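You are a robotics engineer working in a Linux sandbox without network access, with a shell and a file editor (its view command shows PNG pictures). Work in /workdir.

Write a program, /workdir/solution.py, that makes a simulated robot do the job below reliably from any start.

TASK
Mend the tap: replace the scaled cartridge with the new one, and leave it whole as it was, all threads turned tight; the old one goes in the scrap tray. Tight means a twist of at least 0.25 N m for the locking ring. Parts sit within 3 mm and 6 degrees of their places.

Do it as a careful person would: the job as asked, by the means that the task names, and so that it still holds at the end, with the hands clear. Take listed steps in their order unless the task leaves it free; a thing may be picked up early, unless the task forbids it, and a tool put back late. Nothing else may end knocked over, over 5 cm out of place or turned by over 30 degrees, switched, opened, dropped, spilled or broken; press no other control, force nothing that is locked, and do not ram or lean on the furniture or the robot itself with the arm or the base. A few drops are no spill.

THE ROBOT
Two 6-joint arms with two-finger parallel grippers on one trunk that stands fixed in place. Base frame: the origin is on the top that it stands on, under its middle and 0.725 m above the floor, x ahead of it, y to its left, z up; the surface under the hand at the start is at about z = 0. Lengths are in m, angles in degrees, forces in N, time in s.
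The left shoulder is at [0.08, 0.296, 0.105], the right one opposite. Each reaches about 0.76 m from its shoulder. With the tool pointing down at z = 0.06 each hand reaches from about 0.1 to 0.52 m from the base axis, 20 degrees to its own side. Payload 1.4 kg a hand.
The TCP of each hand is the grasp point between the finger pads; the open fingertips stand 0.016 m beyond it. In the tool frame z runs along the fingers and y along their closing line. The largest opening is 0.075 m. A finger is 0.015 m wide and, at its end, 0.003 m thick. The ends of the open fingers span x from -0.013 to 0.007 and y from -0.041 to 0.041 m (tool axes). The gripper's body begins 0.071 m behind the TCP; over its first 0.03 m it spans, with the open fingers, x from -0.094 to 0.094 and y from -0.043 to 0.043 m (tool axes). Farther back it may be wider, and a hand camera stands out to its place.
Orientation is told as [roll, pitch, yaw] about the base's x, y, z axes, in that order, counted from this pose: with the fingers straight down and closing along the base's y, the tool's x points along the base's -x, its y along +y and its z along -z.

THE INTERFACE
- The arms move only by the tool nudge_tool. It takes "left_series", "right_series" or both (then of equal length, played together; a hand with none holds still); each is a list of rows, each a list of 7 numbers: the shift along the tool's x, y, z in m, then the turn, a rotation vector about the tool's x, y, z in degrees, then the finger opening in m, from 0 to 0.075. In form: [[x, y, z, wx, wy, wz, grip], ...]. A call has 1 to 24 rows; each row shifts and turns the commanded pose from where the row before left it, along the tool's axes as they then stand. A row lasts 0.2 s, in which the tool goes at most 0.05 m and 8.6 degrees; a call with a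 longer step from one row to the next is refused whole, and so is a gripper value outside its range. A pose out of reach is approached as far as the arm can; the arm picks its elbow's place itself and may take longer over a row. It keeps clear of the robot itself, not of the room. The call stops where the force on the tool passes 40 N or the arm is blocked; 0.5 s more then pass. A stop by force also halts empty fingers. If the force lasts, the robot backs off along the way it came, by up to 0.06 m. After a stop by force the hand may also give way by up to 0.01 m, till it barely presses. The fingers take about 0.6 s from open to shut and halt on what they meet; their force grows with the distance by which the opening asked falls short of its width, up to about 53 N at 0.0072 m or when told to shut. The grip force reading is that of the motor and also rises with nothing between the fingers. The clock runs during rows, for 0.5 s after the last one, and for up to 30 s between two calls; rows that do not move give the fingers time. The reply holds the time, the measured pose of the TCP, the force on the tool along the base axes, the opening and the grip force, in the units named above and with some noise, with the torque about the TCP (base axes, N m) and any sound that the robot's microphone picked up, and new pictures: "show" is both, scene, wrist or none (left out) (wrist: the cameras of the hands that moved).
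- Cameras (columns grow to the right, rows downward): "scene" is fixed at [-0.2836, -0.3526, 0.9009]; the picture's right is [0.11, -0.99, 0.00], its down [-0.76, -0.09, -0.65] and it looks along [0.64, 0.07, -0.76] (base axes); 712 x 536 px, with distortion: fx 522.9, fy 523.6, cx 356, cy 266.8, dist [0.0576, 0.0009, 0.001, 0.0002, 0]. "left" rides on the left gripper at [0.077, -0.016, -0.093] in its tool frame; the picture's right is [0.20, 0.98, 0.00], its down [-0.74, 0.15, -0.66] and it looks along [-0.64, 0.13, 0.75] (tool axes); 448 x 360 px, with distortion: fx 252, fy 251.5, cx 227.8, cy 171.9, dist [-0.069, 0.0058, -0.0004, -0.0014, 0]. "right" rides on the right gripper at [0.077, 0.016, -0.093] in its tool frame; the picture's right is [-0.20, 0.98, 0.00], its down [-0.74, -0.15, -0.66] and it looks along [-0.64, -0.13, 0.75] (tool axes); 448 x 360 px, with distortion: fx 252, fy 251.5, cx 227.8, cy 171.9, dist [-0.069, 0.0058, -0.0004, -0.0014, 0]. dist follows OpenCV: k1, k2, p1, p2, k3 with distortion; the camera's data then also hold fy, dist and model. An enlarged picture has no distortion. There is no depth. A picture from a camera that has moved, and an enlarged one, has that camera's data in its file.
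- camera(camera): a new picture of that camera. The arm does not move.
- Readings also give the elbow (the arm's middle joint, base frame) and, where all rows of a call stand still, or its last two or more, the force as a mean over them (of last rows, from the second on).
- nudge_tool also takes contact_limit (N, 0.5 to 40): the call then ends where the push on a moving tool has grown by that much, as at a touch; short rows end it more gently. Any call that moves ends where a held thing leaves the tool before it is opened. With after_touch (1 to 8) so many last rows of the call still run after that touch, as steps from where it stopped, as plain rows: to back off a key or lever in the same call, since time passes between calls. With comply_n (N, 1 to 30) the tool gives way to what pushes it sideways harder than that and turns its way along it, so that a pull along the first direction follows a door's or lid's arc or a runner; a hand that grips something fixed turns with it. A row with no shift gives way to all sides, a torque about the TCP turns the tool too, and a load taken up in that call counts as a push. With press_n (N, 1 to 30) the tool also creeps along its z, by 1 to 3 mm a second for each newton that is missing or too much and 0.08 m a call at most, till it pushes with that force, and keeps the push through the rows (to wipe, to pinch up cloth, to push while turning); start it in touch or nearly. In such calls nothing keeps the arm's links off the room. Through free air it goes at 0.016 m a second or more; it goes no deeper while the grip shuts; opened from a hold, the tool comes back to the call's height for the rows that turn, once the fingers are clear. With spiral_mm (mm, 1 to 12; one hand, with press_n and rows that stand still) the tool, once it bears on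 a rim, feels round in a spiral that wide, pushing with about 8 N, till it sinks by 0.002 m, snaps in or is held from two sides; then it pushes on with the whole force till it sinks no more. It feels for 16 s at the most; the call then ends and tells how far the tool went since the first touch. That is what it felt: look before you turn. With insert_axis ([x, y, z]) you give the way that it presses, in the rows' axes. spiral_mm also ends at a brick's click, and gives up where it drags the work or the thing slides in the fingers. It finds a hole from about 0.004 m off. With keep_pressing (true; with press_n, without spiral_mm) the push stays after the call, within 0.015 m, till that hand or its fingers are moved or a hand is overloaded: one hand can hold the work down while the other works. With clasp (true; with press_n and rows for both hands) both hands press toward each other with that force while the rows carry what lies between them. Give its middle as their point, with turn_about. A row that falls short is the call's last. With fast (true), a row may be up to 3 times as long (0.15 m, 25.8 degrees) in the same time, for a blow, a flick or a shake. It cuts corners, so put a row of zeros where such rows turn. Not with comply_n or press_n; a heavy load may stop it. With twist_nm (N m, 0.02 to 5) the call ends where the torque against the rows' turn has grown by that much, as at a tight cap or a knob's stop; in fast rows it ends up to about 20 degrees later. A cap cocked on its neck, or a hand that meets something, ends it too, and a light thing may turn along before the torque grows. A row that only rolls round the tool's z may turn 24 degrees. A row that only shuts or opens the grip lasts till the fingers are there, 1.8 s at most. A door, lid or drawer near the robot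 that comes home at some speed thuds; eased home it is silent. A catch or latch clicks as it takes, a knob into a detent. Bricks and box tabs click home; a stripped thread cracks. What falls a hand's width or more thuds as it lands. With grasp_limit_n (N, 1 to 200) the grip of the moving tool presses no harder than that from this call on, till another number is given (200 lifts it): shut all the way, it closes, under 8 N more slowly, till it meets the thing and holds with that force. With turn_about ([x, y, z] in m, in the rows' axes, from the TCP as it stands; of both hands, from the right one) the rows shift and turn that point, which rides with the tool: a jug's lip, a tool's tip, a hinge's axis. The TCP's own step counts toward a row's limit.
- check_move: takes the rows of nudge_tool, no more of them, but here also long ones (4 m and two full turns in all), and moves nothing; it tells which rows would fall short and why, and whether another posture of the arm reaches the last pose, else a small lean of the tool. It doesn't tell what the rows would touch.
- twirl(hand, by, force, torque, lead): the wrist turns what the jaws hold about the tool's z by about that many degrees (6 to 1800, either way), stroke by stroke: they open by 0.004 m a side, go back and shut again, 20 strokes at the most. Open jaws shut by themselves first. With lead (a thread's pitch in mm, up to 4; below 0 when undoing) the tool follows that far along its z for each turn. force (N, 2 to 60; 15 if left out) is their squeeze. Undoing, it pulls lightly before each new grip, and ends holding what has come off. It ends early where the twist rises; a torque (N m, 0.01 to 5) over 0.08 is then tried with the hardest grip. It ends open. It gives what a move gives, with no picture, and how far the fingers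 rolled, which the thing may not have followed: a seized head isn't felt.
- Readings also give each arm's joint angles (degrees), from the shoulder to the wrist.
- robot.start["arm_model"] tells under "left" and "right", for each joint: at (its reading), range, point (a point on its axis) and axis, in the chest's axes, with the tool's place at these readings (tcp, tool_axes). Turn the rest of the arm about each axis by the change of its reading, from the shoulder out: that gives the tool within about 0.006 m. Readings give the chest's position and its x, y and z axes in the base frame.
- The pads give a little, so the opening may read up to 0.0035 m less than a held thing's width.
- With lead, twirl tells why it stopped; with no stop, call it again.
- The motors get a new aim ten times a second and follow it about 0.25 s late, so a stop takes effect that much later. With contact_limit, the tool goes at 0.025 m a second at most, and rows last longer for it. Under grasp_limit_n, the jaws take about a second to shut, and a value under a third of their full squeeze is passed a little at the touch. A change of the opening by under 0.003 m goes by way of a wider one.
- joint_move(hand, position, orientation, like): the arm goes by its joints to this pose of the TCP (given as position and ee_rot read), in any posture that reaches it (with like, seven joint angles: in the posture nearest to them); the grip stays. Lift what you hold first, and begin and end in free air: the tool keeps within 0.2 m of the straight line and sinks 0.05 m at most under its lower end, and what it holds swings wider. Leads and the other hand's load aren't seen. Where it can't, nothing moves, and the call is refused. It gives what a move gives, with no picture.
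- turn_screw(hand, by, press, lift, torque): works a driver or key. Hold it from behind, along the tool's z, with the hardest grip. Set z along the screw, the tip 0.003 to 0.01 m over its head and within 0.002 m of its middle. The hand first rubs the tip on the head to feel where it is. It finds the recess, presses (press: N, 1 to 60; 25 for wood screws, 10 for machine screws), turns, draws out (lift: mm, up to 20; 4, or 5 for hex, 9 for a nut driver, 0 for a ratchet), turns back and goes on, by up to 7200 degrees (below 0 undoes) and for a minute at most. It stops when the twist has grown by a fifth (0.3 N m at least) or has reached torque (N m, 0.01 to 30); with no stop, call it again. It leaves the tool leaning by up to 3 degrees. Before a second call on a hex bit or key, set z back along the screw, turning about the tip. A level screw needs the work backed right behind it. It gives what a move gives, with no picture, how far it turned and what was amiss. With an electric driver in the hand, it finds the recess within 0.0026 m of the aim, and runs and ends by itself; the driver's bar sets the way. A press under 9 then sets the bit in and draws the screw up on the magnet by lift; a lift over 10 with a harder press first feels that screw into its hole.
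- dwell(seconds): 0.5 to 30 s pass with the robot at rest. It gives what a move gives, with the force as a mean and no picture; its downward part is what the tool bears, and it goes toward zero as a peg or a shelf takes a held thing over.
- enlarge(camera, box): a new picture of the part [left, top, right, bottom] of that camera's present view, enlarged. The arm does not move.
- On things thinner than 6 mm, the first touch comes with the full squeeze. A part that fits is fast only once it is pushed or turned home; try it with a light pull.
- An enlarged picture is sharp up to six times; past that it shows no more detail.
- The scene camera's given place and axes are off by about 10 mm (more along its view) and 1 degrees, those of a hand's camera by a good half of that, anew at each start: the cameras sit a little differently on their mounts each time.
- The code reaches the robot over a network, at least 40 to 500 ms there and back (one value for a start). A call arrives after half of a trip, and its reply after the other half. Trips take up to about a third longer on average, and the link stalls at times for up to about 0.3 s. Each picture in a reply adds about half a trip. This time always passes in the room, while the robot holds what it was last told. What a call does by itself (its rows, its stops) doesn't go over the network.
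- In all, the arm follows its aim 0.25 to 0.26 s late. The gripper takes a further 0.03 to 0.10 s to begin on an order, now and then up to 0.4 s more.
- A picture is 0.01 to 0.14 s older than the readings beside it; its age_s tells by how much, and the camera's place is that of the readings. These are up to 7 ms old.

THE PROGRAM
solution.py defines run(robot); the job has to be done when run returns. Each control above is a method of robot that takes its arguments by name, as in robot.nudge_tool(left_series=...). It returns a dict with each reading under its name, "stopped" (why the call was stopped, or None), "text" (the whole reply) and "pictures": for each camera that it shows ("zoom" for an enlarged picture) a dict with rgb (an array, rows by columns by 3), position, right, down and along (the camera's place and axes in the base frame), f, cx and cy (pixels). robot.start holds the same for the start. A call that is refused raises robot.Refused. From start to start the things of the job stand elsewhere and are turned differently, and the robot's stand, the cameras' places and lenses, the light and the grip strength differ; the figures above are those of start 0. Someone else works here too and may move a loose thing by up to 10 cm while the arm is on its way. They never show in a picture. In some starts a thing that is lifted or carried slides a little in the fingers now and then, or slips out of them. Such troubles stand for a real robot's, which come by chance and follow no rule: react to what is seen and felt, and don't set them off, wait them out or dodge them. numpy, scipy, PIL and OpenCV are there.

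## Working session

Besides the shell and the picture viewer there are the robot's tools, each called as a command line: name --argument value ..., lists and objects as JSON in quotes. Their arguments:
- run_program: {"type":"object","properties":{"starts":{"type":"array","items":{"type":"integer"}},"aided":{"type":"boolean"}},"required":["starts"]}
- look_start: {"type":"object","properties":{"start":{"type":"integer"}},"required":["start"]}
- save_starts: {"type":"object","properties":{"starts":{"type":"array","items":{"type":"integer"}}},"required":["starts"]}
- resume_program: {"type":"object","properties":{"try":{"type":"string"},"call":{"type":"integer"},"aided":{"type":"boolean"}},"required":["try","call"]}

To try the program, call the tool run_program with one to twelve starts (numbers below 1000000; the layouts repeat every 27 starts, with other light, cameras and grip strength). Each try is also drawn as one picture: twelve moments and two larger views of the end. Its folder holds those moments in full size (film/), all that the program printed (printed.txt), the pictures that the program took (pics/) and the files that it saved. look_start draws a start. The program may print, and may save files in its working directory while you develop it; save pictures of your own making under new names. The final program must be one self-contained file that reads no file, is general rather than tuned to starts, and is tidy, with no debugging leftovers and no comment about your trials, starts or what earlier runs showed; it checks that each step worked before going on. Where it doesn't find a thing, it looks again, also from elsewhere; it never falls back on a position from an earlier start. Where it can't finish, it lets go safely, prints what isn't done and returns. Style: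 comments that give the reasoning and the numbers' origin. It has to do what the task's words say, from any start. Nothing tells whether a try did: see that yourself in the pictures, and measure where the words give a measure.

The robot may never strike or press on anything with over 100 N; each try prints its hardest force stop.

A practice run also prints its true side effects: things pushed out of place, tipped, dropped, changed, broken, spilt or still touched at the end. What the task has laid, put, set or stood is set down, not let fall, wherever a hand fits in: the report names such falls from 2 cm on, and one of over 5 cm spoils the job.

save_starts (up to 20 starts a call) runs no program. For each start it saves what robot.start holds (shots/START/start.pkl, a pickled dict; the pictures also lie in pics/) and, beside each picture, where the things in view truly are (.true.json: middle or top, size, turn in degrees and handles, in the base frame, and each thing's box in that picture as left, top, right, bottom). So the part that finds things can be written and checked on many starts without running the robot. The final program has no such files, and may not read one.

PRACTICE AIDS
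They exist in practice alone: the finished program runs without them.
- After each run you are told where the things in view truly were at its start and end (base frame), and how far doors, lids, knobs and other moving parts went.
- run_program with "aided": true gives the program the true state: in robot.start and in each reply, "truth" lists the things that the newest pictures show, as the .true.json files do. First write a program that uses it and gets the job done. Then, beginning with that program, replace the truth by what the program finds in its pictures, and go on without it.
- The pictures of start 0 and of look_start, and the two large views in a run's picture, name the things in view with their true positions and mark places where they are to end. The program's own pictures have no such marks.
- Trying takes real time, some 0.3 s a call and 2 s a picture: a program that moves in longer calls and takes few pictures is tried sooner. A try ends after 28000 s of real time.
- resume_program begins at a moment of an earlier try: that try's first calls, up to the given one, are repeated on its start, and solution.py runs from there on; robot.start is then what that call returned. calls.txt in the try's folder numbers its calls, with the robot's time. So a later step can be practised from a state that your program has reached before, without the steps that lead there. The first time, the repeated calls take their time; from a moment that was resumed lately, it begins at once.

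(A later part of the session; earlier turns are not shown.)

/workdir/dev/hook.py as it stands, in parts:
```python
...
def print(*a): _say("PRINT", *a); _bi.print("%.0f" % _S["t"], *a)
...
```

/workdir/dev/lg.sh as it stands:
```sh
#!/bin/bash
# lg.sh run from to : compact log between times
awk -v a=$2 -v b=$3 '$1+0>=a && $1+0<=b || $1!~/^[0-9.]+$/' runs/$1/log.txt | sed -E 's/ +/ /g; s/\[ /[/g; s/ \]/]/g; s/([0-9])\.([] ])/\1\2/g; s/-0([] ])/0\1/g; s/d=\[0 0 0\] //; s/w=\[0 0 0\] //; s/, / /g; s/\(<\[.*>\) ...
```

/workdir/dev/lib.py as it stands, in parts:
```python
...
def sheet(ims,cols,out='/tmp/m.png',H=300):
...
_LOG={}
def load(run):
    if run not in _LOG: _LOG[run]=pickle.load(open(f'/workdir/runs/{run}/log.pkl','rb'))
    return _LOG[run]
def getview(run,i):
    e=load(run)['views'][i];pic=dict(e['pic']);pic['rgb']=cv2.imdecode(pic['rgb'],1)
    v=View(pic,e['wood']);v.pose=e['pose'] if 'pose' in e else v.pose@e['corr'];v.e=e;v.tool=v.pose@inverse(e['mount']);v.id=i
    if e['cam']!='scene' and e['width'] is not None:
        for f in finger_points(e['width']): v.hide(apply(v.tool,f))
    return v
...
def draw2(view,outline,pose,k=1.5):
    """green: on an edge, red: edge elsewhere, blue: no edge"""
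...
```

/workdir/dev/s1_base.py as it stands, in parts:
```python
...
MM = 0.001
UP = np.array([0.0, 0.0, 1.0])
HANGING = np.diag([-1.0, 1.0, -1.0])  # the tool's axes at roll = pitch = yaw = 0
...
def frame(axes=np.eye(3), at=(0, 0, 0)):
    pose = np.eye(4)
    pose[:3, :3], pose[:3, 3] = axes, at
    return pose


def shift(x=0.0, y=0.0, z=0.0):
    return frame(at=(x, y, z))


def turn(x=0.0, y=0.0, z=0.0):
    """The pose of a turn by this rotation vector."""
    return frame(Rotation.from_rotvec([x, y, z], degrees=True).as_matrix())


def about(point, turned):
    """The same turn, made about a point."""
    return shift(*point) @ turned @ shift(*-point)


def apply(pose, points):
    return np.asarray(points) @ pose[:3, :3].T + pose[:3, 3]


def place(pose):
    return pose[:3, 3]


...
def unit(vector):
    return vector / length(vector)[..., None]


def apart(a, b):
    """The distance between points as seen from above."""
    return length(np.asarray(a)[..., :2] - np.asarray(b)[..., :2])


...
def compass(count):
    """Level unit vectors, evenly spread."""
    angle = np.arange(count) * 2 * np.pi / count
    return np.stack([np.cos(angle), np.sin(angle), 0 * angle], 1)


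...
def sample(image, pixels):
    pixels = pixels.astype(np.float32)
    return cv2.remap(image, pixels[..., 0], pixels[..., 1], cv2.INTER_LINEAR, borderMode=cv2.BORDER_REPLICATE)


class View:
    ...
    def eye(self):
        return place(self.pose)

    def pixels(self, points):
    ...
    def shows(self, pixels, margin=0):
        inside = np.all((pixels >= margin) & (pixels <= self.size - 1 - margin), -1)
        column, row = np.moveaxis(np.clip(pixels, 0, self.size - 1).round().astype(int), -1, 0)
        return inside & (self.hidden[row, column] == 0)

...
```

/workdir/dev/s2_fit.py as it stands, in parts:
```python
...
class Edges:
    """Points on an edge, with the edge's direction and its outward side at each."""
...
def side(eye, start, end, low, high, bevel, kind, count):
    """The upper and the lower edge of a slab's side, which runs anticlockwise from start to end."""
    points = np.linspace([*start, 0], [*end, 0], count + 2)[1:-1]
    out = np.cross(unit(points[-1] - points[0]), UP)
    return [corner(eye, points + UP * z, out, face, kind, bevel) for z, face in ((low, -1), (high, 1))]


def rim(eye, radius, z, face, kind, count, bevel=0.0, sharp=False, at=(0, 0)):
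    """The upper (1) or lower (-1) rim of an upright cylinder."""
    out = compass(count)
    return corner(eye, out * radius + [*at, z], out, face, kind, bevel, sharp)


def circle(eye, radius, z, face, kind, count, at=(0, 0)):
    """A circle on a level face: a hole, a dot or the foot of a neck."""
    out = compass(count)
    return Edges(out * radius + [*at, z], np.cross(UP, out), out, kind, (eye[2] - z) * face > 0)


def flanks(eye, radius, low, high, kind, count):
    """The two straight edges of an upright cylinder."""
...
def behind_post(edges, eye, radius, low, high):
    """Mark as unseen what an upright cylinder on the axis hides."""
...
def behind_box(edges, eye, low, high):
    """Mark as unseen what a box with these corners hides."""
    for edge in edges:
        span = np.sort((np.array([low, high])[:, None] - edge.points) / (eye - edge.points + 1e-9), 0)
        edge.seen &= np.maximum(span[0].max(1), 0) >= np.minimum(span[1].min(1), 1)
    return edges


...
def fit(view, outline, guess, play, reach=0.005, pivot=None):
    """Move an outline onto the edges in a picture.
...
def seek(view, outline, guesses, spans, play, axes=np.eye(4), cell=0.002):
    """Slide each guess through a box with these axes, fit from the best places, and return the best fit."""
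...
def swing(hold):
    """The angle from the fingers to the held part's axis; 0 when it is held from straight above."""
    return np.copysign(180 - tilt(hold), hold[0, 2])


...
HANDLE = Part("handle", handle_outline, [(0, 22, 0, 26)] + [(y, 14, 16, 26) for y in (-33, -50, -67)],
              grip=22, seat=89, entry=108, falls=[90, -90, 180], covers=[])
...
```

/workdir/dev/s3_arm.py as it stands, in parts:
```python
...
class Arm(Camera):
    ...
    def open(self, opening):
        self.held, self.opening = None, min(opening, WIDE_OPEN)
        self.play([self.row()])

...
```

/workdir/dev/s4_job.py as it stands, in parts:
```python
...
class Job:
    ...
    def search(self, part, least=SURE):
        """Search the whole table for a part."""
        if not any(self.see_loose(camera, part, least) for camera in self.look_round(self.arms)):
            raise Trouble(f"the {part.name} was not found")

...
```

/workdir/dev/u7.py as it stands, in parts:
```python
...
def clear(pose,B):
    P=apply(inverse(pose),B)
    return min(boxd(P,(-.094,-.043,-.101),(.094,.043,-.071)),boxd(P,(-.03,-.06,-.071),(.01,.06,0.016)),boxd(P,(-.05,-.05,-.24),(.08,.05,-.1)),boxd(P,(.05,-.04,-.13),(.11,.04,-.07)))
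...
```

```bash
cd /workdir; dev/lg.sh 022_start192 748 842 200 | grep -v -E "seek v[0-9]+ o |settled|CALIB|TRACK_LOOSE" | head -70; cat dev/u10.py | head -30
```

```text
 750.5 #505 r 11r d=[-61 -168.4 -54.8] w=[3.9 -6.3 8.2] g=71 -> p=[223.7 -166.4 166.2] e=[0.1 -10.4 39.0] F=[-2.0 0.4 -1.2] Tz=-0.03 o=70.6
 750.5 SEE_LOOSE right handle 0.33
 750.5 seek v141 handle 0.59/61 [1 -4.3 -6.7][-2.5 0.1 -0.7] -> <[290.3 -121.8 -3.4][-6.6 0.2 112.4]>
 750.5 seek v141 handle 0.42/48 [1.1 4.8 -6.7][-1.6 -2.2 -0.2] -> <[281.9 -127.8 29.2][-178.6 2.4 -63.5]>
 750.5 = 0.5922
 750.5 CHOOSE right handle <[289.8 -122.1 -2.5][-6.6 0.2 112.4]> 
 750.5 CHOOSE right handle <[68 -81.1 94.1][-1.4 -4 89.9]> (<[0 0 22][180 0 105]>)
 750.5 = <[0 0 22][180 0 105]>
 750.5 CHOOSE right handle <[68 -81.1 94.1][-1.8 -3.8 95.9]> (<[0 0 22][180 0 105]>)
 750.5 = <[0 0 22][180 0 105]>
 750.5 = <[0 0 22][180 0 105]>
 750.5 PICK_UP right handle <[0 0 22][180 0 105]>
 760.1 #511 r 1r g=59 -> p=[223.7 -166.9 166.9] e=[0.0 -10.2 39.0] F=[-0.5 0.4 0.5] Tz=-0.03 o=61.0
 762.1 #512 r 6r d=[-59.1 -2.8 122.5] w=[2.2 3.9 1.4] g=59 -> p=[289.7 -123.2 60.6] e=[-1.7 -6.7 37.4] F=[0.9 -0.5 0.7] Tz=-0.02 o=58.9
 762.1 seek v142 handle 0.50/52 [-2.6 11.4 0.1][0.1 -0.1 3.1] -> <[280.3 -128.8 -3.6][-6.5 0.4 115.4]>
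 764.1 #514 r 1r d=[13.8 2 3.4] w=[0 0.4 -3.2] g=59 -> p=[276.9 -129.4 52] e=[-2.2 -5.2 39.9] F=[2.5 1.0 0.5] Tz=-0.01 o=58.9
 764.1 seek v143 handle 0.66/67 [2.9 1.2 2.6][0.5 0.3 -2.2] -> <[277.7 -126.8 -1.2][-6 0.5 113.2]>
 766.2 #516 r 1r d=[1.5 3 17.2] w=[0 -0.5 1.6] g=59 -> p=[275.6 -127.6 36.5] e=[-2.1 -6.5 39.1] F=[2.2 0.7 0.4] Tz=0.04 o=58.9
 766.2 seek v144 handle 0.64/67 [0.4 4.4 3.9][0.6 -0.1 0.8] -> <[273.1 -128.3 2.2][-5.5 0.5 114]>
 768.3 #518 r 1r d=[5.7 2.2 11.7] w=[-0.2 1.3 -0.1] g=59 -> p=[271 -129.7 25.1] e=[-1.9 -5.3 39.1] F=[1.5 1.6 0.6] Tz=0.02 o=58.9
 769.3 #519 r 1r d=[-0.4 0.5 1] w=[0 0.1 0] g=59 -> p=[271.5 -129.5 24.2] e=[-1.9 -5.3 39.1] F=[0.4 0.1 0.3] Tz=0.0 o=58.9
 769.3 seek v145 handle 0.69/70 [0.4 -7 -5.2][0 0.1 -0.2] -> <[279.8 -125 -2.3][-5.4 0.6 113.8]>
 771.3 #521 r 1r d=[-6.9 -0.8 5.3] w=[0.1 0.2 0.2] g=59 -> p=[273.3 -128.3 18] e=[-2.1 -4.1 39.1] F=[-3.3 -3.6 0.4] Tz=0.04 o=58.9
 772.3 #522 r 1r d=[-5.3 -0.8 -1.2] w=[-0.1 -1 0.2] g=59 -> p=[276.2 -125.8 18.7] e=[-1.9 -4.7 39.1] F=[1.3 0.5 0.5] Tz=-0.03 o=58.9
 772.3 seek v146 handle 0.71/70 [-0.6 7.2 3.8][0.2 0.3 -0.6] -> <[273.1 -128.5 0.8][-5.2 0.8 113.2]>
 775.1 #524 r 1r g=0 gl30 -> p=[277.8 -123.8 18.3] e=[-1.6 -5.1 38.9] F=[-0.2 0.5 -0.2] Tz=0.02 o=42.1
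 776.7 #525 r 4r d=[-2.2 -0.7 -24.9] g=0 -> p=[278.6 -122.8 38.4] e=[-1.6 -5.1 38.9] F=[0.3 -0.7 -2.4] Tz=0.01 o=42.1
 778.1 #526 r 1r d=[0.8 -0.4 -5] g=0 -> p=[278.8 -123.9 46.9] e=[-1.7 -5.4 38.7] F=[-2.5 -1.6 -2.5] Tz=-0.02 o=31.0
 778.1 PRINT Trouble: the handle slipped.
 778.1 RECOVER handle
 779.1 #527 r 3r g=0 -> p=[279.7 -124.4 47.6] e=[-1.9 -5.4 38.6] F=[-1.4 -0.8 0.1] Tz=-0.03 o=5.7 STOP1
 780.6 #528 r 3r g=0 -> p=[279.1 -124 47.7] e=[-1.9 -5.4 38.9] F=[0.2 0.7 -1.1] Tz=-0.02 o=0.2
 782.0 #529 r 1r g=58 -> p=[278.9 -123.9 47.7] e=[-1.9 -5.4 38.8] F=[0.8 -0.1 0.3] Tz=-0.02 o=58.1
 783.9 #530 r 5r d=[-5.6 -2 -59.7] g=58 -> p=[278.5 -124.8 104.8] e=[-1.9 -4.9 38.9] F=[-1.5 -1.9 -1.3] Tz=0.0 o=58.1
 783.9 HOVER right [70.2 -74.8 5.3]
 787.5 #532 r 12r d=[116.5 151.3 -83.6] w=[-12 -5.1 -47.4] g=58 -> p=[68.3 -131.1 166.1] e=[-0.4 -10.7 87.2] F=[-0.3 1.2 1.5] Tz=-0.01 o=58.1
 787.5 SEE_ON_TAP handle
 787.5 seek v148 0.95/87 [6.9 -1.2 3.5][-0.4 0 -0.3] -> <[71 -68.2 9.3][-2.1 -3.9 92.6]>
 787.5 seek v148 seated 0.12/5 [0.1 0.1 -3.8][0 0 0] -> <[67.7 -74.9 106.3][-1.2 -4.2 80.5]>
 787.5 seek v148 seated 0.42/45 [-10.6 5.1 -19.6][23 37.2 -115.2] -> <[60.1 -85.4 97.6][-21.1 40.2 -33.7]>
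 787.5 REFIT handle
 787.5 FETCH right handle .
 787.5 LOCATE right handle
 787.5 HOVER right [278.8 -123.9 0] 0
 808.4 #536 r 8r d=[-40 -151.4 9.4] w=[9.7 0.7 47.3] g=58 -> p=[229.3 -163.4 163.1] e=[-0.2 -10.0 40.0] F=[-1.6 -1.9 -2.4] Tz=0.05 o=58.1
 808.4 SEE_LOOSE right handle 0.33
 808.4 seek v150 handle 0.67/68 [0 0 -0.2][-0.3 0.1 -0.1] -> <[278.1 -128.7 -2.8][-5.5 0.5 114.4]>
 808.4 seek v150 handle 0.57/65 [-0.3 -0.5 1][-0.2 -2.8 1] -> <[274.2 -130.1 21][-177.9 2.9 -63.9]>
 808.4 = 0.6667
 808.4 CHOOSE right handle <[278.1 -128.7 -2.8][-5.5 0.5 114.4]> 
 808.4 CHOOSE right handle <[68.1 -74.4 98][-1.9 -4 89.6]> (<[0 0 22][180 0 105]>)
 808.4 = <[0 0 22][180 0 105]>
 808.4 CHOOSE right handle <[68.1 -74.4 98][-2.3 -3.8 95.6]> (<[0 0 22][180 0 105]>)
 808.4 = <[0 0 22][180 0 105]>
 808.4 = <[0 0 22][180 0 105]>
 808.4 PICK_UP right handle <[0 0 22][180 0 105]>
 818.4 #542 r 1r g=59 -> p=[230.3 -162.8 163.8] e=[-0.2 -9.8 39.5] F=[-0.9 -0.4 -0.3] Tz=0.02 o=58.9
 820.2 #543 r 5r d=[-39.9 -1.9 117.4] w=[1.7 4.6 -0.1] g=59 -> p=[277.7 -131.1 58.2] e=[-1.8 -5.5 39.0] F=[2.2 1.5 0.9] Tz=0.0 o=58.9
 820.2 seek v151 handle 0.56/58 [-1 9.4 -0.1][-0.9 -0.1 1.7] -> <[270.1 -133.4 -3.8][-6.4 0.6 116.1]>
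 822.2 #545 r 1r d=[10.1 3.8 3.2] w=[0.2 -0.7 -2.2] g=59 -> p=[267.3 -135.2 52] e=[-2.2 -5.5 41.0] F=[2.2 2.1 0.1] Tz=-0.06 o=58.9
 822.2 seek v152 handle 0.65/67 [2.5 -3.8 -2.3][-0.3 0 -0.6] -> <[272.6 -129.5 -5.7][-6.8 0.4 115.6]>
 824.6 #547 r 2r d=[-3.1 2.5 22.2] w=[0 -0.9 0.3] g=59 -> p=[270.8 -129 33.2] e=[-2.3 -6.8 41.0] F=[1.5 0.7 2.5] Tz=-0.01 o=58.9
 825.7 #548 r 1r d=[1.7 -0.6 2.9] w=[-0.1 0.4 0.3] g=59 -> p=[269.8 -130.4 29.9] e=[-2.4 -6.6 41.0] F=[0.1 -0.2 0.0] Tz=-0.01 o=58.9
 825.7 seek v153 handle 0.69/72 [0.4 1.9 2][0.4 0.3 -1] -> <[270.5 -130 -3.9][-6.3 0.7 114.5]>
 827.9 #550 r 1r d=[2.8 1.2 11.7] w=[0 0.7 1.3] g=59 -> p=[267.2 -130.7 18.7] e=[-2.2 -5.9 39.7] F=[-2.2 -2.0 1.5] Tz=0.05 o=58.9
 828.9 #551 r 1r d=[-0.6 -0.7 0.9] w=[0.1 -0.1 0] g=59 -> p=[267.8 -131.2 18.5] e=[-2.2 -5.9 39.5] F=[-1.4 -0.5 3.5] Tz=0.03 o=58.9
 828.9 seek v154 handle 0.68/69 [0.1 6.7 4.6][0.7 0.5 -1] -> <[264 -132.8 -0.1][-5.7 1 113.5]>
 831.0 #553 r 1r d=[5.6 2 -3.9] w=[0.3 0.7 0.8] g=59 -> p=[265 -132 19.5] e=[-2.3 -5.4 38.8] F=[0.8 0.1 -0.2] Tz=0.05 o=58.9
 832.0 #554 r 1r d=[3.1 0.8 -2.6] w=[0.2 0.2 0.1] g=59 -> p=[261.2 -133.5 20.1] e=[-2.7 -5.0 38.4] F=[0.9 0.1 0.5] Tz=0.03 o=58.9
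 832.0 seek v155 handle 0.67/69 [1 -0.3 -0.3][-0.9 0.3 0] -> <[263.9 -131.7 -0.4][-6.6 1.3 113.5]>
exec(open('/workdir/dev/lib.py').read())
for f in ('s3_arm','s4_job'): exec(compile(open(f'/workdir/dev/{f}.py').read(),f,'exec'))
class R:
    class Refused(Exception): pass
    def __init__(s,n): s.start=pickle.load(open(f'/workdir/shots/{n}/start.pkl','rb'))
    def check_move(s,**k): return dict(text='ok')
j=Job(R(0));j.tap=shift(.301,-.124,0.004)@turn(3,-3)@turn(z=-60);a=j.arm;a.note_level(j.tap);j.tray=np.array([.4,-.45,0]);j.bare[:]=True
for p in (HANDLE,DOME,RING,OLD):
    t=time.time();h=j.choose(a,p,j.pose_of(p),list(j.holds(a,p)));print(p.name,a.polar(j.pose_of(p)@inverse(h))*[1,1e3,1e3,1,1,1],swing(h),'%.1fs'%(time.time()-t));del j.stack[p]
spot=np.array([.3,-.35,0])
for p in (HANDLE,DOME,RING,NEW):
  for tl in [0]+p.falls:
    for k,turned in enumerate(p.turns([tl])[::7][:3]):
        j.loose={p:p.resting(a.level(spot)@turned,spot)};pose=j.loose[p]
        h=j.choose(a,p,pose,list(j.holds(a,p)))
        if h is None: print(p.name,tl,k,'NO HOLD');continue
        S=list(j.stances(a,p,h,np.array([.25,-.42,0]),12))
        print(p.name,tl,k,a.polar(pose@inverse(h))*[1,1e3,1e3,1,1,1],'sw %.0f'%swing(h),endwise(h),len(S),*([a.polar(S[0])*[1,1e3,1e3,1,1,1],'tilt %.0f'%tilt(inverse(a.level(np.array([.25,-.42,0])))@S[0]@h),'low %.0f'%(apply(S[0],hand_points(p.width(h)))[:,2].min()*1e3)] if S else []))
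```

```bash
cd /workdir; cat > /tmp/u37.py <<'E'
exec(open('/workdir/dev/lib.py').read())
run='022_start192';D=load(run);ims=[]
for i in (145,146,153,154):
    f=[f for f in D['fits'] if f['v']==i][-1];v=getview(run,i);ims.append((draw2(v,handle_outline,f['pose'],2),f'v{i} {f["share"]:.2f}'))
    print(i,apply(inverse(v.tool)@f['pose'],HANDLE.middle)*1000)
ims.append(getview(run,145).rgb.astype(np.uint8)[...,::-1].copy());ims.append(getview(run,156).rgb.astype(np.uint8)[...,::-1].copy())
sheet(ims,3,H=480)
E
python3 /tmp/u37.py; cat dev/u22.py | head -40
```

```text
145 [-6.9 -0.8 14.3]
146 [5.6 0.5 4.5]
153 [ 2.9  1.2 20.7]
154 [5.7 1.9 5.1]
# hover fits of the upright handle: error in z against the last look before the grip, by model variant
import sys; sys.path.insert(0,"/workdir/dev")
from lib import *
import lib, collections
from multiprocessing import Pool
def cases():
    for d in sorted(glob.glob("/workdir/runs/01[89]_start*")):
        run=d.split("/")[-1]; D=load(run); V=D["views"]; by=collections.defaultdict(list); cur=None
        for f in D["fits"]: by[f["v"]].append(f)
        for i in sorted(by):
            if i<0: continue
            v=V[i]; w=v["where"]
            if w[-1]=="see_loose" and v["cam"]!="scene" and "locate" in w and "search" not in w:
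                fs=[f for f in by[i] if f["name"]=="handle_outline" and f["pose"][2,2]>.95 and f["share"]>.47 and v["truth"].get("tap handle",{}).get("tilt")==0]
                if fs: cur=[run,i,by[i][0]["pose"],None]
            elif w[-1]=="track_loose" and cur: cur[3]=by[i][0]["pose"]
            elif w[-1]=="track_held" and cur and cur[3] is not None: yield cur[:3]+[cur[3]]; cur=None
            elif w[-1]=="hover" and cur and cur[3] is not None: yield cur[:3]+[shift(z=.001)]; cur=None
def flanked(eye): return handle_outline(eye)+behind_box([flanks(eye,22,2,22,"any",6)],eye,(-13,-79,16),(13,-14,26))
def one(c):
    run,i,pose,final=c; v=getview(run,i); out=[]
    for outline in (handle_outline,flanked):
        for depths in ((0,-8,8,-16,16),(0,-5,5,-10,10),(0,-5,5)):
            g=[shift(*unit(place(pose)-v.eye)*d*MM)@pose for d in depths]
            r=seek(v,outline,g,(.002,.002,0),[.005]*3+[2,2,4],v.pose); out.append(((r[0][2,3]-final[2,3])*1e3,r[1]))
    return (pose[2,3]-final[2,3])*1e3,out
if __name__=="__main__":
    C=list(cases()); R=Pool(2).map(one,C); print(len(C))
    p=lambda x: np.percentile(x,[0,3,16,50,84,97,100]).round(1)
    print("coarse",p([r[0] for r in R]))
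    for k in range(6): print(k,p([r[1][k][0] for r in R]),"share",p([r[1][k][1]*100 for r in R]))
```

View /tmp/m.png

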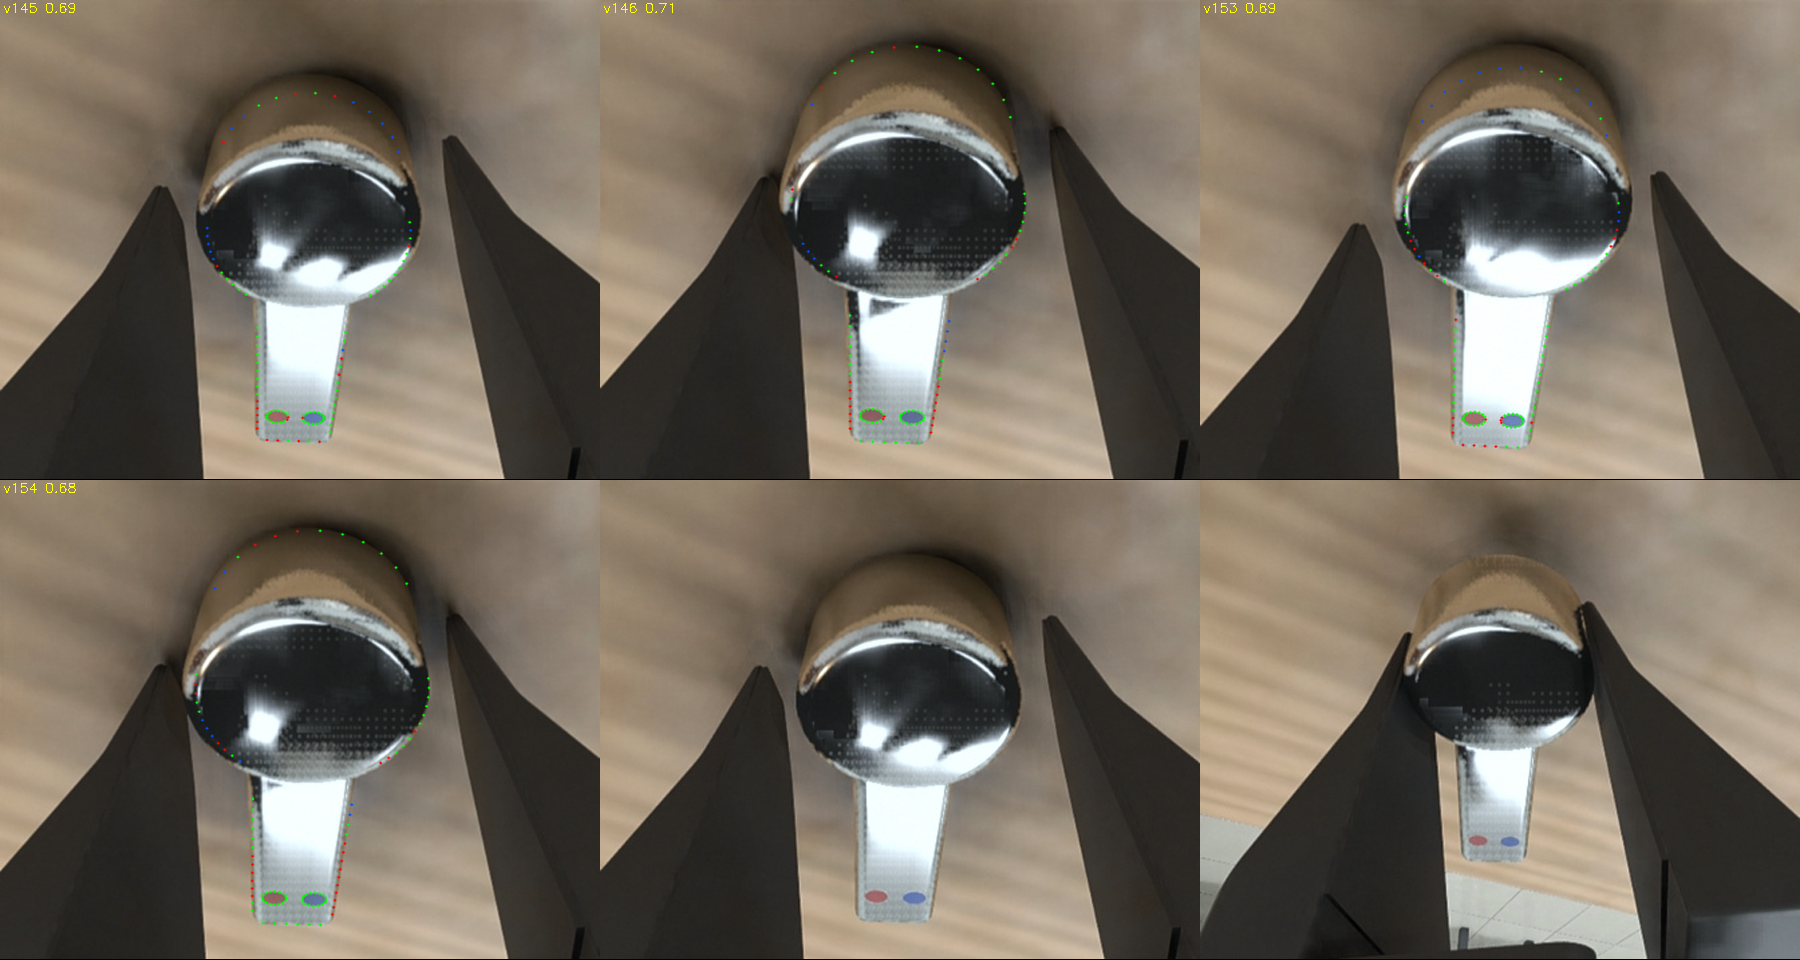

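```bash
cd /workdir; cat > dev/u38.py <<'E'
# close looks at the upright handle: foot height against the height at set-down, by model variant
import sys; sys.path.insert(0,"/workdir/dev")
from lib import *
import lib, collections, os
from multiprocessing import Pool
def cases():
    for d in sorted(glob.glob("/workdir/runs/01[689]_start*")+glob.glob("/workdir/runs/02[2-9]_start*")):
        run=d.split("/")[-1]
        if not os.path.exists(d+'/log.pkl'): continue
        D=load(run); V=D["views"]; L=open(d+'/log.txt').read().split('\n'); import re
        # set-down heights: tool z at contact less the hold's height
        downs=[];last=None;inset=False
        for l in L:
            if 'SET_DOWN' in l: inset=True
            q=re.search(r'p=\[(.*?)\] e=\[(.*?)\]',l)
            if q: last=(np.array(q[1].split(),float),np.array(q[2].split(','),float))
            if 'LET_GO' in l and inset: downs.append((float(l.split()[0]),last));inset=False
        n=0;used=0
        for f in D["fits"]:
            if f["v"]<0: continue
            v=V[f["v"]]
            if f["name"]=="handle_outline" and f["where"][-1]=="track_loose" and f["pose"][2,2]>.97 and f["share"]>.4:
                prev=[g for g in D["fits"] if g["name"]=="handle_outline" and g["where"][-1]=="track_held" and "set_down" in g["where"] and g["v"]<f["v"]]
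                if not prev: continue
                pv=V[prev[-1]["v"]];t,(p,e)=next(((t,x) for t,x in downs if t>pv["t"]),(None,(None,None)))
                if t is None or pv["cam"]!=v["cam"] or not any(abs(t-w["t"])<40 and w["held"]=="handle" for w in V[max(0,prev[-1]["v"]-1):prev[-1]["v"]+1]): continue
                first=[g for g in D["fits"] if g["name"]=="handle_outline" and g["where"][-1]=="track_held" and "pick_up" in g["where"] and g["v"]<=prev[-1]["v"]]
                fv=V[[g for g in first if g["v"]==first[-1]["v"]][0]["v"]]
                hold=fv["hold"]
                if abs(swing(hold))>15: continue
                down=frame(Rotation.from_euler("xyz",e,degrees=True).as_matrix()@HANGING,p/1000)@hold
                if apart(place(down),place(f["pose"]))>.03: continue
                used+=1
                if used<=9: yield run,f["v"],f["guess"],f["pose"],down
        lib._LOG.clear()
if __name__=="__main__":
    C=list(cases()); pickle.dump(C,open('/workdir/dev/hcases.pkl','wb')); print(len(C))
    by=collections.defaultdict(list)
    for run,i,g,p,d in C: by[run].append("%.0f"%((p[2,3]-d[2,3])*1e3))
    print(' | '.join(r[:3]+r[9:]+': '+' '.join(v) for r,v in by.items()))
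E
python3 dev/u38.py | fold -w 220
```

```text
231
01627: -2 -1 -1 -1 | 01628: -3 -3 -2 -2 | 01629: -1 0 0 1 1 | 01631: -3 -2 -2 -1 -1 | 01637: -1 -1 -1 0 -0 | 01638: -0 -6 -7 -3 -3 | 01639: -0 -1 1 -1 -0 | 01643: -1 -1 -1 -0 | 01651: -3 -1 -0 -0 0 | 01652: -4 -3 -2 -2 -
2 | 01653: -1 -1 -1 -1 | 018111: -10 -7 -2 -6 -7 | 018113: -1 -1 -1 -0 -0 | 018114: -2 -1 -1 -1 | 018115: -2 -2 -2 -2 | 018116: -4 -3 -2 -2 -1 | 018117: -2 -2 -1 -1 | 018121: -2 -1 -0 0 1 | 018122: -8 -4 0 -3 | 018123: -
2 -1 -1 -1 -1 | 018126: -1 -2 -2 -2 -1 | 018127: -2 -3 -2 -1 | 018129: -3 -2 -1 -1 | 019135: -6 -2 -1 -2 -1 -4 -1 -0 -1 | 019136: -1 -2 -2 -1 -1 -1 -1 -0 -0 | 019137: 0 1 1 1 -2 -2 -1 -2 -1 | 019140: -2 -1 -2 -1 -2 -1 -1
 -0 -3 | 019143: -6 -5 -5 -3 -3 -9 -8 -7 -7 | 019145: -2 -1 -1 -1 -1 -2 -2 -1 -1 | 019147: -8 -3 -7 1 -4 -13 -8 -2 -11 | 019149: -2 -2 -1 -1 -0 -3 -2 -1 -0 | 019151: -3 -3 -3 -1 -1 -2 -3 -2 -2 | 019153: -2 -2 -2 -1 -1 -2
 -2 -2 -2 | 019155: 0 -1 -1 -0 -0 -2 -1 -1 -0 | 019158: -1 -1 -0 -0 -1 -0 -0 0 0 | 022189: -7 -4 -3 -3 -2 | 022192: -7 -5 -1 -6 -3 -7 -9 -7 -4 | 022193: -5 -2 -2 -1
```

```bash
cd /workdir; cat > dev/u39.py <<'E'
import sys; sys.path.insert(0,"/workdir/dev")
from lib import *
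import lib, collections, os
from multiprocessing import Pool
def model(fl=0,low=32,up=64,dots=16,sides=14,ground=False):
    def outline(eye):
        hub=[rim(eye,21.35,24.8,1,"any",up,1.5),rim(eye,22,0,-1,"any",low,sharp=True),circle(eye,6.7,0,-1,"any",24)]
        if fl: hub.append(flanks(eye,22,2,23,"any",fl))
        edges=behind_box(hub,eye,(-13,-79,16),(13,-14,26))
        corners=[(-10.8,-26),(-10.8,-77.85),(10.8,-77.85),(10.8,-26)]
        for start,end,count in zip(corners,corners[1:],(sides,6,sides)):
            edges+=behind_post(side(eye,start,end,17.3,25.5,3,"any",count),eye,22,0,25)
        return edges+[circle(eye,3,25.9,1,kind,dots,(x,-62.85)) for x,kind in ((5,"blue"),(-5,"red"))]
    return outline
VAR=eval(sys.argv[1])
def one(c):
    run,i,pose,old,down=c; v=getview(run,i); out=[]
    for kw in VAR:
        kw=dict(kw);scan=kw.pop('scan',0);ol=model(**kw)
        g=[about(place(pose),turn(z=y))@pose for y in (0,-5,5)]
        r=seek(v,ol,g,(.016,.016,.012),[.003]*3+[1.2,1.2,3],cell=.002)
        if scan:
            p=r[0];ray=unit(apply(p,HANDLE.middle)-v.eye)
            r=max([r]+[fit(v,ol,shift(*ray*d*MM)@p,[.002]*3+[1.2,1.2,3],.0015) for d in scan],key=merit)
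        out.append(((r[0][2,3]-down[2,3])*1e3,r[1]))
    if len(lib._LOG)>2: lib._LOG.clear()
    return out
if __name__=="__main__":
    C=pickle.load(open('/workdir/dev/hcases.pkl','rb'))
    bad={c[0] for c in C if c[3][2,3]-c[4][2,3]<-.0045}
    C=[c for k,c in enumerate(C) if c[0] in bad or k%4==0]
    R=np.array(Pool(2).map(one,C,8)); print(len(C)); pickle.dump((C,R),open('/tmp/u39.pkl','wb'))
    p=lambda x: np.percentile(x,[0,3,16,50,84,97,100]).round(1)
    for k,kw in enumerate(VAR): print(kw,p(R[:,k,0]),'out',int((abs(R[:,k,0]+1.5)>3).sum()),"share",p(R[:,k,1]*100)[[0,1,3]])
E
time python3 dev/u39.py "[{},dict(fl=10),dict(fl=10,low=64),dict(fl=10,low=64,dots=8,sides=8),dict(scan=(-4,-8,-12,4)),dict(fl=10,low=64,scan=(-4,-8,-12,4))]"
```

```text
104
{} [-11.2  -9.   -6.8  -2.1  -0.6   0.4   1.2] out 26 share [50.  53.9 67. ]
{'fl': 10} [-11.8  -8.7  -6.5  -2.   -0.4   0.8   2.1] out 24 share [46.2 50.8 64.3]
{'fl': 10, 'low': 64} [-11.3  -8.3  -5.4  -1.7  -0.5   0.8   1.6] out 21 share [46.3 49.2 63.9]
{'fl': 10, 'low': 64, 'dots': 8, 'sides': 8} [-14.8  -8.6  -5.   -1.8  -0.4   0.8   1.8] out 20 share [47.1 51.  63.3]
{'scan': (-4, -8, -12, 4)} [-11.2  -8.9  -4.4  -1.8  -0.4   1.3   4.1] out 20 share [51.9 53.9 68.3]
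{'fl': 10, 'low': 64, 'scan': (-4, -8, -12, 4)} [-11.3  -8.2  -3.7  -1.6  -0.3   1.1   1.6] out 17 share [46.3 49.4 64.3]
real	3m0.131s
user	5m18.695s
sys	0m17.643s
```

```bash
cd /workdir; cat > /tmp/u40.py <<'E'
import sys;sys.argv=['','[]']
src=open('/workdir/dev/u39.py').read();exec(src[:src.index('VAR=')])
C,R=pickle.load(open('/tmp/u39.pkl','rb'));ims=[];ol=model(fl=10,low=64);runs=set()
for c,r in zip(C,R):
    run,i,pose,old,down=c
    if r[5,0]<-4.5 and run not in runs:
        runs.add(run);v=getview(run,i);ray=apply(old,HANDLE.middle)-v.eye;p=shift(*ray/ray[2]*(down[2,3]-.001-old[2,3]))@old
        g=[about(place(p),turn(z=y))@p for y in (0,-2,2)]
        q,s,n=seek(v,ol,g,(.003,.003,0),[.002,.002,.0003,1.2,1.2,3],cell=.001)
        print(run,i,'free %.2f z%.1f'%(r[5,1],r[5,0]),'pinned %.2f/%d z%.1f'%(s,n,(q[2,3]-down[2,3])*1e3))
        ims.append((draw2(v,ol,q,2),run+' %d'%i))
sheet(ims[:6],3,H=480)
E
python3 /tmp/u40.py
```

```text
016_start38 130 free 0.46 z-7.5 pinned 0.45/62 z-1.0
018_start111 144 free 0.65 z-7.3 pinned 0.63/83 z-1.0
019_start135 41 free 0.63 z-4.6 pinned 0.54/44 z-1.1
019_start143 44 free 0.58 z-6.4 pinned 0.39/47 z-1.0
019_start147 52 free 0.58 z-7.8 pinned 0.61/82 z-1.1
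022_start192 152 free 0.64 z-8.3 pinned 0.64/88 z-1.2
```

View /tmp/m.png

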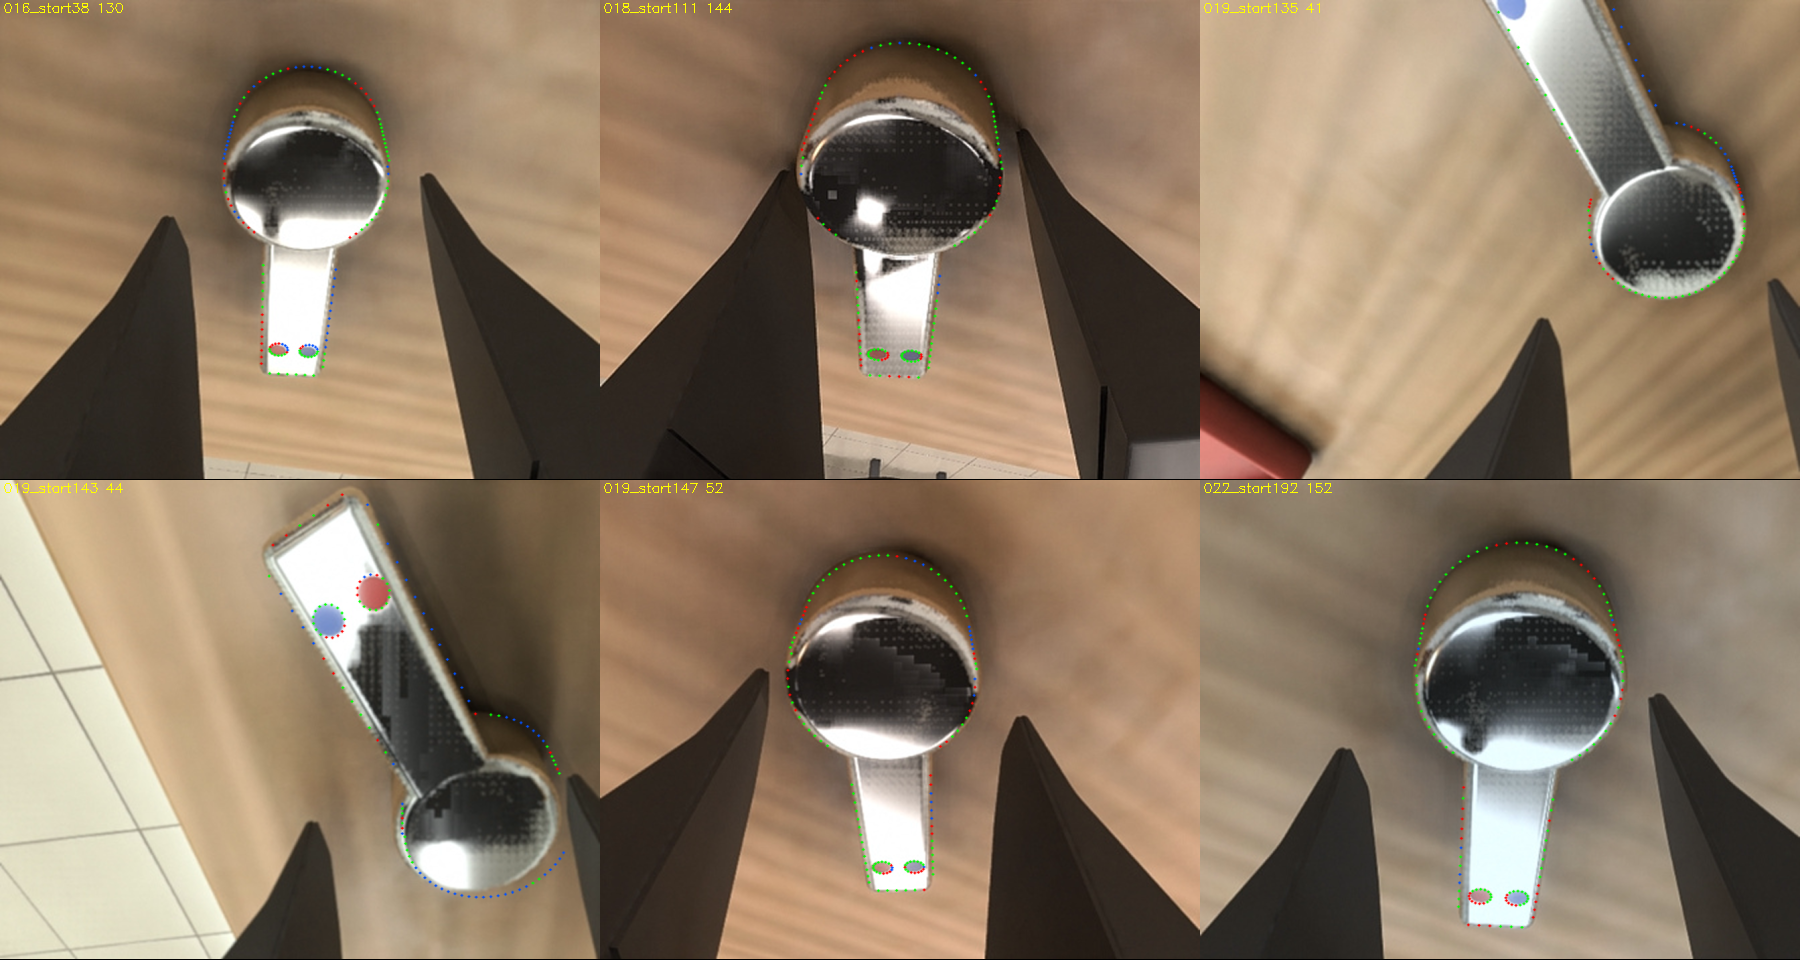

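```bash
cd /workdir; cat > /tmp/u41.py <<'E'
exec(open('/workdir/dev/lib.py').read())
C=pickle.load(open('/workdir/dev/hcases.pkl','rb'))
good=[c for c in C if abs(c[3][2,3]-c[4][2,3]+.001)<.0008][::3]
rs=np.arange(16,23,.25);zs=np.arange(23,28,.5);xs=np.arange(6,12.5,.25);ys=np.arange(-80,-72,.25)
A=np.zeros((len(zs),len(rs)));B=np.zeros((len(zs),len(xs)));Y=np.zeros((len(zs),len(ys)));n=0
for run,i,g,p,d in good:
    v=getview(run,i);im=v.rgb.mean(2);G=np.hypot(*[ndimage.gaussian_filter(im,.8,order=o) for o in ((0,1),(1,0))]);G=(G/(G+8)).astype(np.float32);n+=1
    def m(P):
        px=v.pixels(apply(p,P*MM));ok=v.shows(px,2);return (sample(G,px[None])[0]*ok).sum()/len(P)
    for a,z in enumerate(zs):
        for b,r in enumerate(rs): A[a,b]+=m(compass(64)*r+UP*z)
        for b,x in enumerate(xs): B[a,b]+=m(np.array([[s*x,y,z] for s in (1,-1) for y in np.arange(-70,-26,3.)]))
        for b,y in enumerate(ys): Y[a,b]+=m(np.array([[x,y,z] for x in np.arange(-6,6.1,1.)]))
    if len(_LOG)>2:_LOG.clear()
np.set_printoptions(precision=0,linewidth=250)
print(n)
for M,ax in ((A,rs),(B,xs),(Y,ys)):
    print('     ',' '.join('%3d'%(abs(x)*10) for x in ax))
    for z,row in zip(zs,M): print('%.1f '%z,' '.join('%3d'%(x/n*100) for x in row))
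E
python3 /tmp/u41.py
```

```text
40
      160 162 165 167 170 172 175 177 180 182 185 187 190 192 195 197 200 202 205 207 210 212 215 217 220 222 225 227
23.0   31  33  35  38  40  42  43  44  45  46  46  47  46  45  45  45  44  43  44  46  49  52  55  55  53  50  43  36
23.5   30  31  32  35  38  40  42  44  45  46  47  48  49  48  47  46  45  44  46  49  53  57  57  55  51  45  36  28
24.0   29  30  31  32  35  37  40  43  45  46  47  49  51  51  49  48  47  48  50  54  57  58  56  52  45  36  28  23
24.5   29  30  30  31  32  34  37  41  44  46  48  50  52  53  53  52  52  53  55  56  57  55  50  43  35  29  24  22
25.0   28  29  29  30  31  32  34  38  42  47  50  52  54  56  57  57  57  57  57  56  53  47  40  34  30  26  23  22
25.5   28  28  29  29  30  31  32  36  41  46  52  55  57  58  60  61  61  59  55  50  44  38  33  30  28  25  23  22
26.0   27  28  28  29  30  31  32  35  40  46  52  57  60  61  61  62  59  55  49  43  38  34  31  28  27  25  23  22
26.5   27  27  28  29  30  31  34  37  42  47  52  57  60  61  60  57  53  49  44  39  35  32  30  27  26  25  23  22
27.0   27  27  28  29  31  34  37  40  44  48  51  54  56  56  54  51  47  44  41  38  35  32  29  27  26  24  23  22
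27.5   28  29  30  32  34  36  39  42  45  47  48  49  49  48  48  46  44  42  40  38  35  32  30  28  26  24  23  22
       60  62  65  67  70  72  75  77  80  82  85  87  90  92  95  97 100 102 105 107 110 112 115 117 120 122
23.0   22  24  27  31  35  39  41  42  43  45  47  49  52  53  54  57  55  52  50  49  46  40  33  26  19  14
23.5   21  23  25  29  34  38  42  43  47  51  53  52  50  51  54  57  57  53  49  46  42  36  30  25  20  15
24.0   21  22  24  27  32  37  41  46  51  58  58  53  48  50  54  56  57  54  47  41  36  32  29  25  21  17
24.5   21  22  23  25  30  36  42  49  57  62  61  54  49  49  52  54  56  54  45  36  31  30  28  25  22  19
25.0   21  22  22  23  28  35  44  53  61  63  62  57  50  47  50  52  53  50  42  32  28  28  28  25  23  20
25.5   21  21  22  23  26  35  47  56  62  63  62  59  52  47  47  49  49  46  39  31  27  27  27  26  24  21
26.0   21  21  22  23  28  38  49  57  61  63  62  59  54  48  44  45  45  41  37  32  27  26  26  26  24  22
26.5   21  22  22  25  32  40  49  57  60  62  61  58  56  48  42  41  40  38  35  32  28  26  26  26  25  23
27.0   21  22  24  29  36  41  48  54  58  60  59  58  55  48  40  38  37  35  34  32  29  26  26  26  25  23
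27.5   22  24  28  33  38  42  46  51  56  57  57  56  53  47  40  35  34  33  32  32  29  26  25  25  25  24
      800 797 795 792 790 787 785 782 780 777 775 772 770 767 765 762 760 757 755 752 750 747 745 742 740 737 735 732 730 727 725 722
23.0    6   8   7  10  17  15  13  15  24  29  27  25  30  31  33  32  35  36  26  15  10   7   6   6   6   6   6   6   6   6   6   6
23.5    5   7   8  11  16  16  15  16  23  30  30  26  30  32  34  32  35  37  26  15   9   7   6   6   6   6   6   6   6   6   6   6
24.0    4   5   7  10  15  15  16  17  23  30  31  26  30  34  34  33  36  38  27  15   9   7   6   6   6   5   6   6   6   6   6   7
24.5    3   4   6   9  13  14  15  18  22  29  33  28  30  36  35  34  37  39  28  15   9   7   6   6   5   5   5   6   6   6   6   7
25.0    3   3   5   9  12  12  13  17  21  27  32  28  30  37  37  35  39  40  30  16   9   7   6   5   5   5   5   6   6   6   6   7
25.5    3   3   5   9  12  11  12  17  21  25  30  28  28  36  38  35  41  42  32  19  11   8   7   6   5   5   5   5   6   6   6   6
26.0    3   3   4   8  13  11  11  16  21  25  29  28  28  34  38  34  40  42  32  20  12  10   9   8   7   6   5   5   6   6   6   6
26.5    3   3   4   7  12  12  10  16  22  25  28  27  28  33  37  34  39  42  32  19  12  10   9   9   8   7   7   7   6   6   6   6
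27.0    3   3   4   7  12  12  10  15  21  26  27  26  29  32  36  35  38  42  31  19  12   9   8   8   8   8   8   8   8   8   7   7
27.5    3   3   4   6  11  12  11  14  21  26  27  26  28  33  35  35  38  41  31  19  12   9   8   8   7   7   8   8   8   9   9   9
```

```bash
cd /workdir; python3 - <<'E'
s=open('/workdir/dev/u39.py').read()
s=s.replace("sides=14,ground=False):","sides=14,ground=False,inner=0,r=19.2,face=0):")
s=s.replace('''        edges=behind_box(hub''','''        if ground: hub.append(rim(eye,21.35,24.8,1,"ground",up,1.5))
        edges=behind_box(hub''')
s=s.replace('''        return edges+[circle''','''        if inner: edges.append(circle(eye,r,26,1,"any",inner))
        if face:
            for sg in (1,-1): edges.append(Edges(np.linspace([sg*8.2,-28,25.6],[sg*8.2,-73,25.6],face),np.array([0,1.,0]),np.array([sg,0.,0]),"any",eye[2]>26))
        return edges+[circle''')
s=s.replace("C=[c for k,c in enumerate(C) if c[0] in bad or k%4==0]","C=[c for k,c in enumerate(C) if (c[0] in bad or k%8==0) and c[0][-3:] not in ('143','135')]")
open('/workdir/dev/u39.py','w').write(s)
E
time python3 dev/u39.py "[{},dict(inner=48),dict(inner=48,face=10),dict(inner=48,face=10,fl=10,low=64),dict(ground=1,fl=10,low=64),dict(inner=48,face=10,fl=10,low=64,ground=1)]"
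```

```text
64
{} [-11.2  -9.6  -7.2  -2.3  -0.9  -0.1   0.4] out 20 share [50.  56.2 66.3]
{'inner': 48} [-8.7 -7.7 -4.1 -1.5 -0.4  1.1  1.7] out 10 share [47.7 50.  58.9]
{'inner': 48, 'face': 10} [-14.   -7.3  -3.6  -1.4  -0.4   0.6   2.3] out 8 share [46.3 48.8 59.5]
{'inner': 48, 'face': 10, 'fl': 10, 'low': 64} [-7.5 -7.4 -3.1 -1.3 -0.   0.8  2.1] out 6 share [45.6 47.2 56.2]
{'ground': 1, 'fl': 10, 'low': 64} [-8.3 -8.  -3.8 -1.6 -0.5 -0.   0.9] out 10 share [47.5 50.8 63.8]
{'inner': 48, 'face': 10, 'fl': 10, 'low': 64, 'ground': 1} [-7.4 -4.9 -3.4 -1.3 -0.2  0.2  1.9] out 4 share [43.9 47.4 58. ]
real	1m49.396s
user	3m20.980s
sys	0m14.158s
```

```bash
cd /workdir; python3 - <<'E'
import glob,re,os,collections
for d in sorted(glob.glob('/workdir/runs/01[689]*')+glob.glob('/workdir/runs/022*')):
    if not os.path.exists(d+'/log.txt'): continue
    o=[float(re.search(r' o=([\d.]+)',l)[1]) for l in open(d+'/log.txt') if 'grasp_limit' in l]
    o=[x for x in o if 39<x<46]
    print(os.path.basename(d)[:3]+os.path.basename(d)[9:],*o,end=' | ')
E
```

```text
01627 42.8 42.9 | 01628 42.9 43.3 | 01629 42.8 42.8 | 01630 43.3 | 01631 43.0 43.5 | 01637 42.9 43.1 | 01638 42.9 42.6 | 01639 43.2 43.0 | 01643 43.2 43.3 | 01651 42.9 43.1 | 01652 43.0 43.1 | 01653 42.9 43.0 | 018111 43.2 41.8 | 018113 43.0 42.9 | 018114 43.1 42.8 | 018115 43.0 43.2 43.5 | 018116 43.1 43.1 | 018117 43.1 43.0 | 018121 43.5 43.7 | 018122 43.6 43.7 | 018123 43.2 43.0 | 018126 42.8 43.0 | 018127 43.7 43.9 | 018129 43.6 43.7 | 019135 42.9 43.0 43.0 42.9 43.1 42.9 42.9 43.2 | 019136 43.2 43.2 43.3 43.0 42.7 43.1 43.7 43.3 42.6 43.3 | 019137 43.2 43.1 43.1 43.1 42.9 43.1 43.0 43.1 | 019140 43.1 43.1 43.0 43.2 43.3 43.2 43.3 43.0 | 019143 43.1 42.9 43.4 43.0 43.3 43.3 42.9 43.2 42.9 | 019145 43.0 43.2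 43.3 42.9 43.3 43.2 43.2 43.1 | 019147 43.1 43.3 43.0 43.2 43.0 42.9 43.2 43.5 43.7 43.2 43.0 43.1 | 019149 43.6 43.3 43.8 43.7 43.6 43.6 43.6 43.5 | 019151 43.3 43.3 43.1 42.8 42.9 42.8 42.9 43.0 | 019153 42.7 43.0 42.9 43.0 43.3 42.7 43.2 42.9 | 019155 43.2 42.9 43.4 43.8 42.9 43.0 43.3 43.1 | 019158 42.9 43.3 43.2 43.2 43.1 43.3 42.9 43.6 | 022189 43.1 43.0 | 022192 43.2 42.1 43.0 | 022193 43.4 43.0 | 
```

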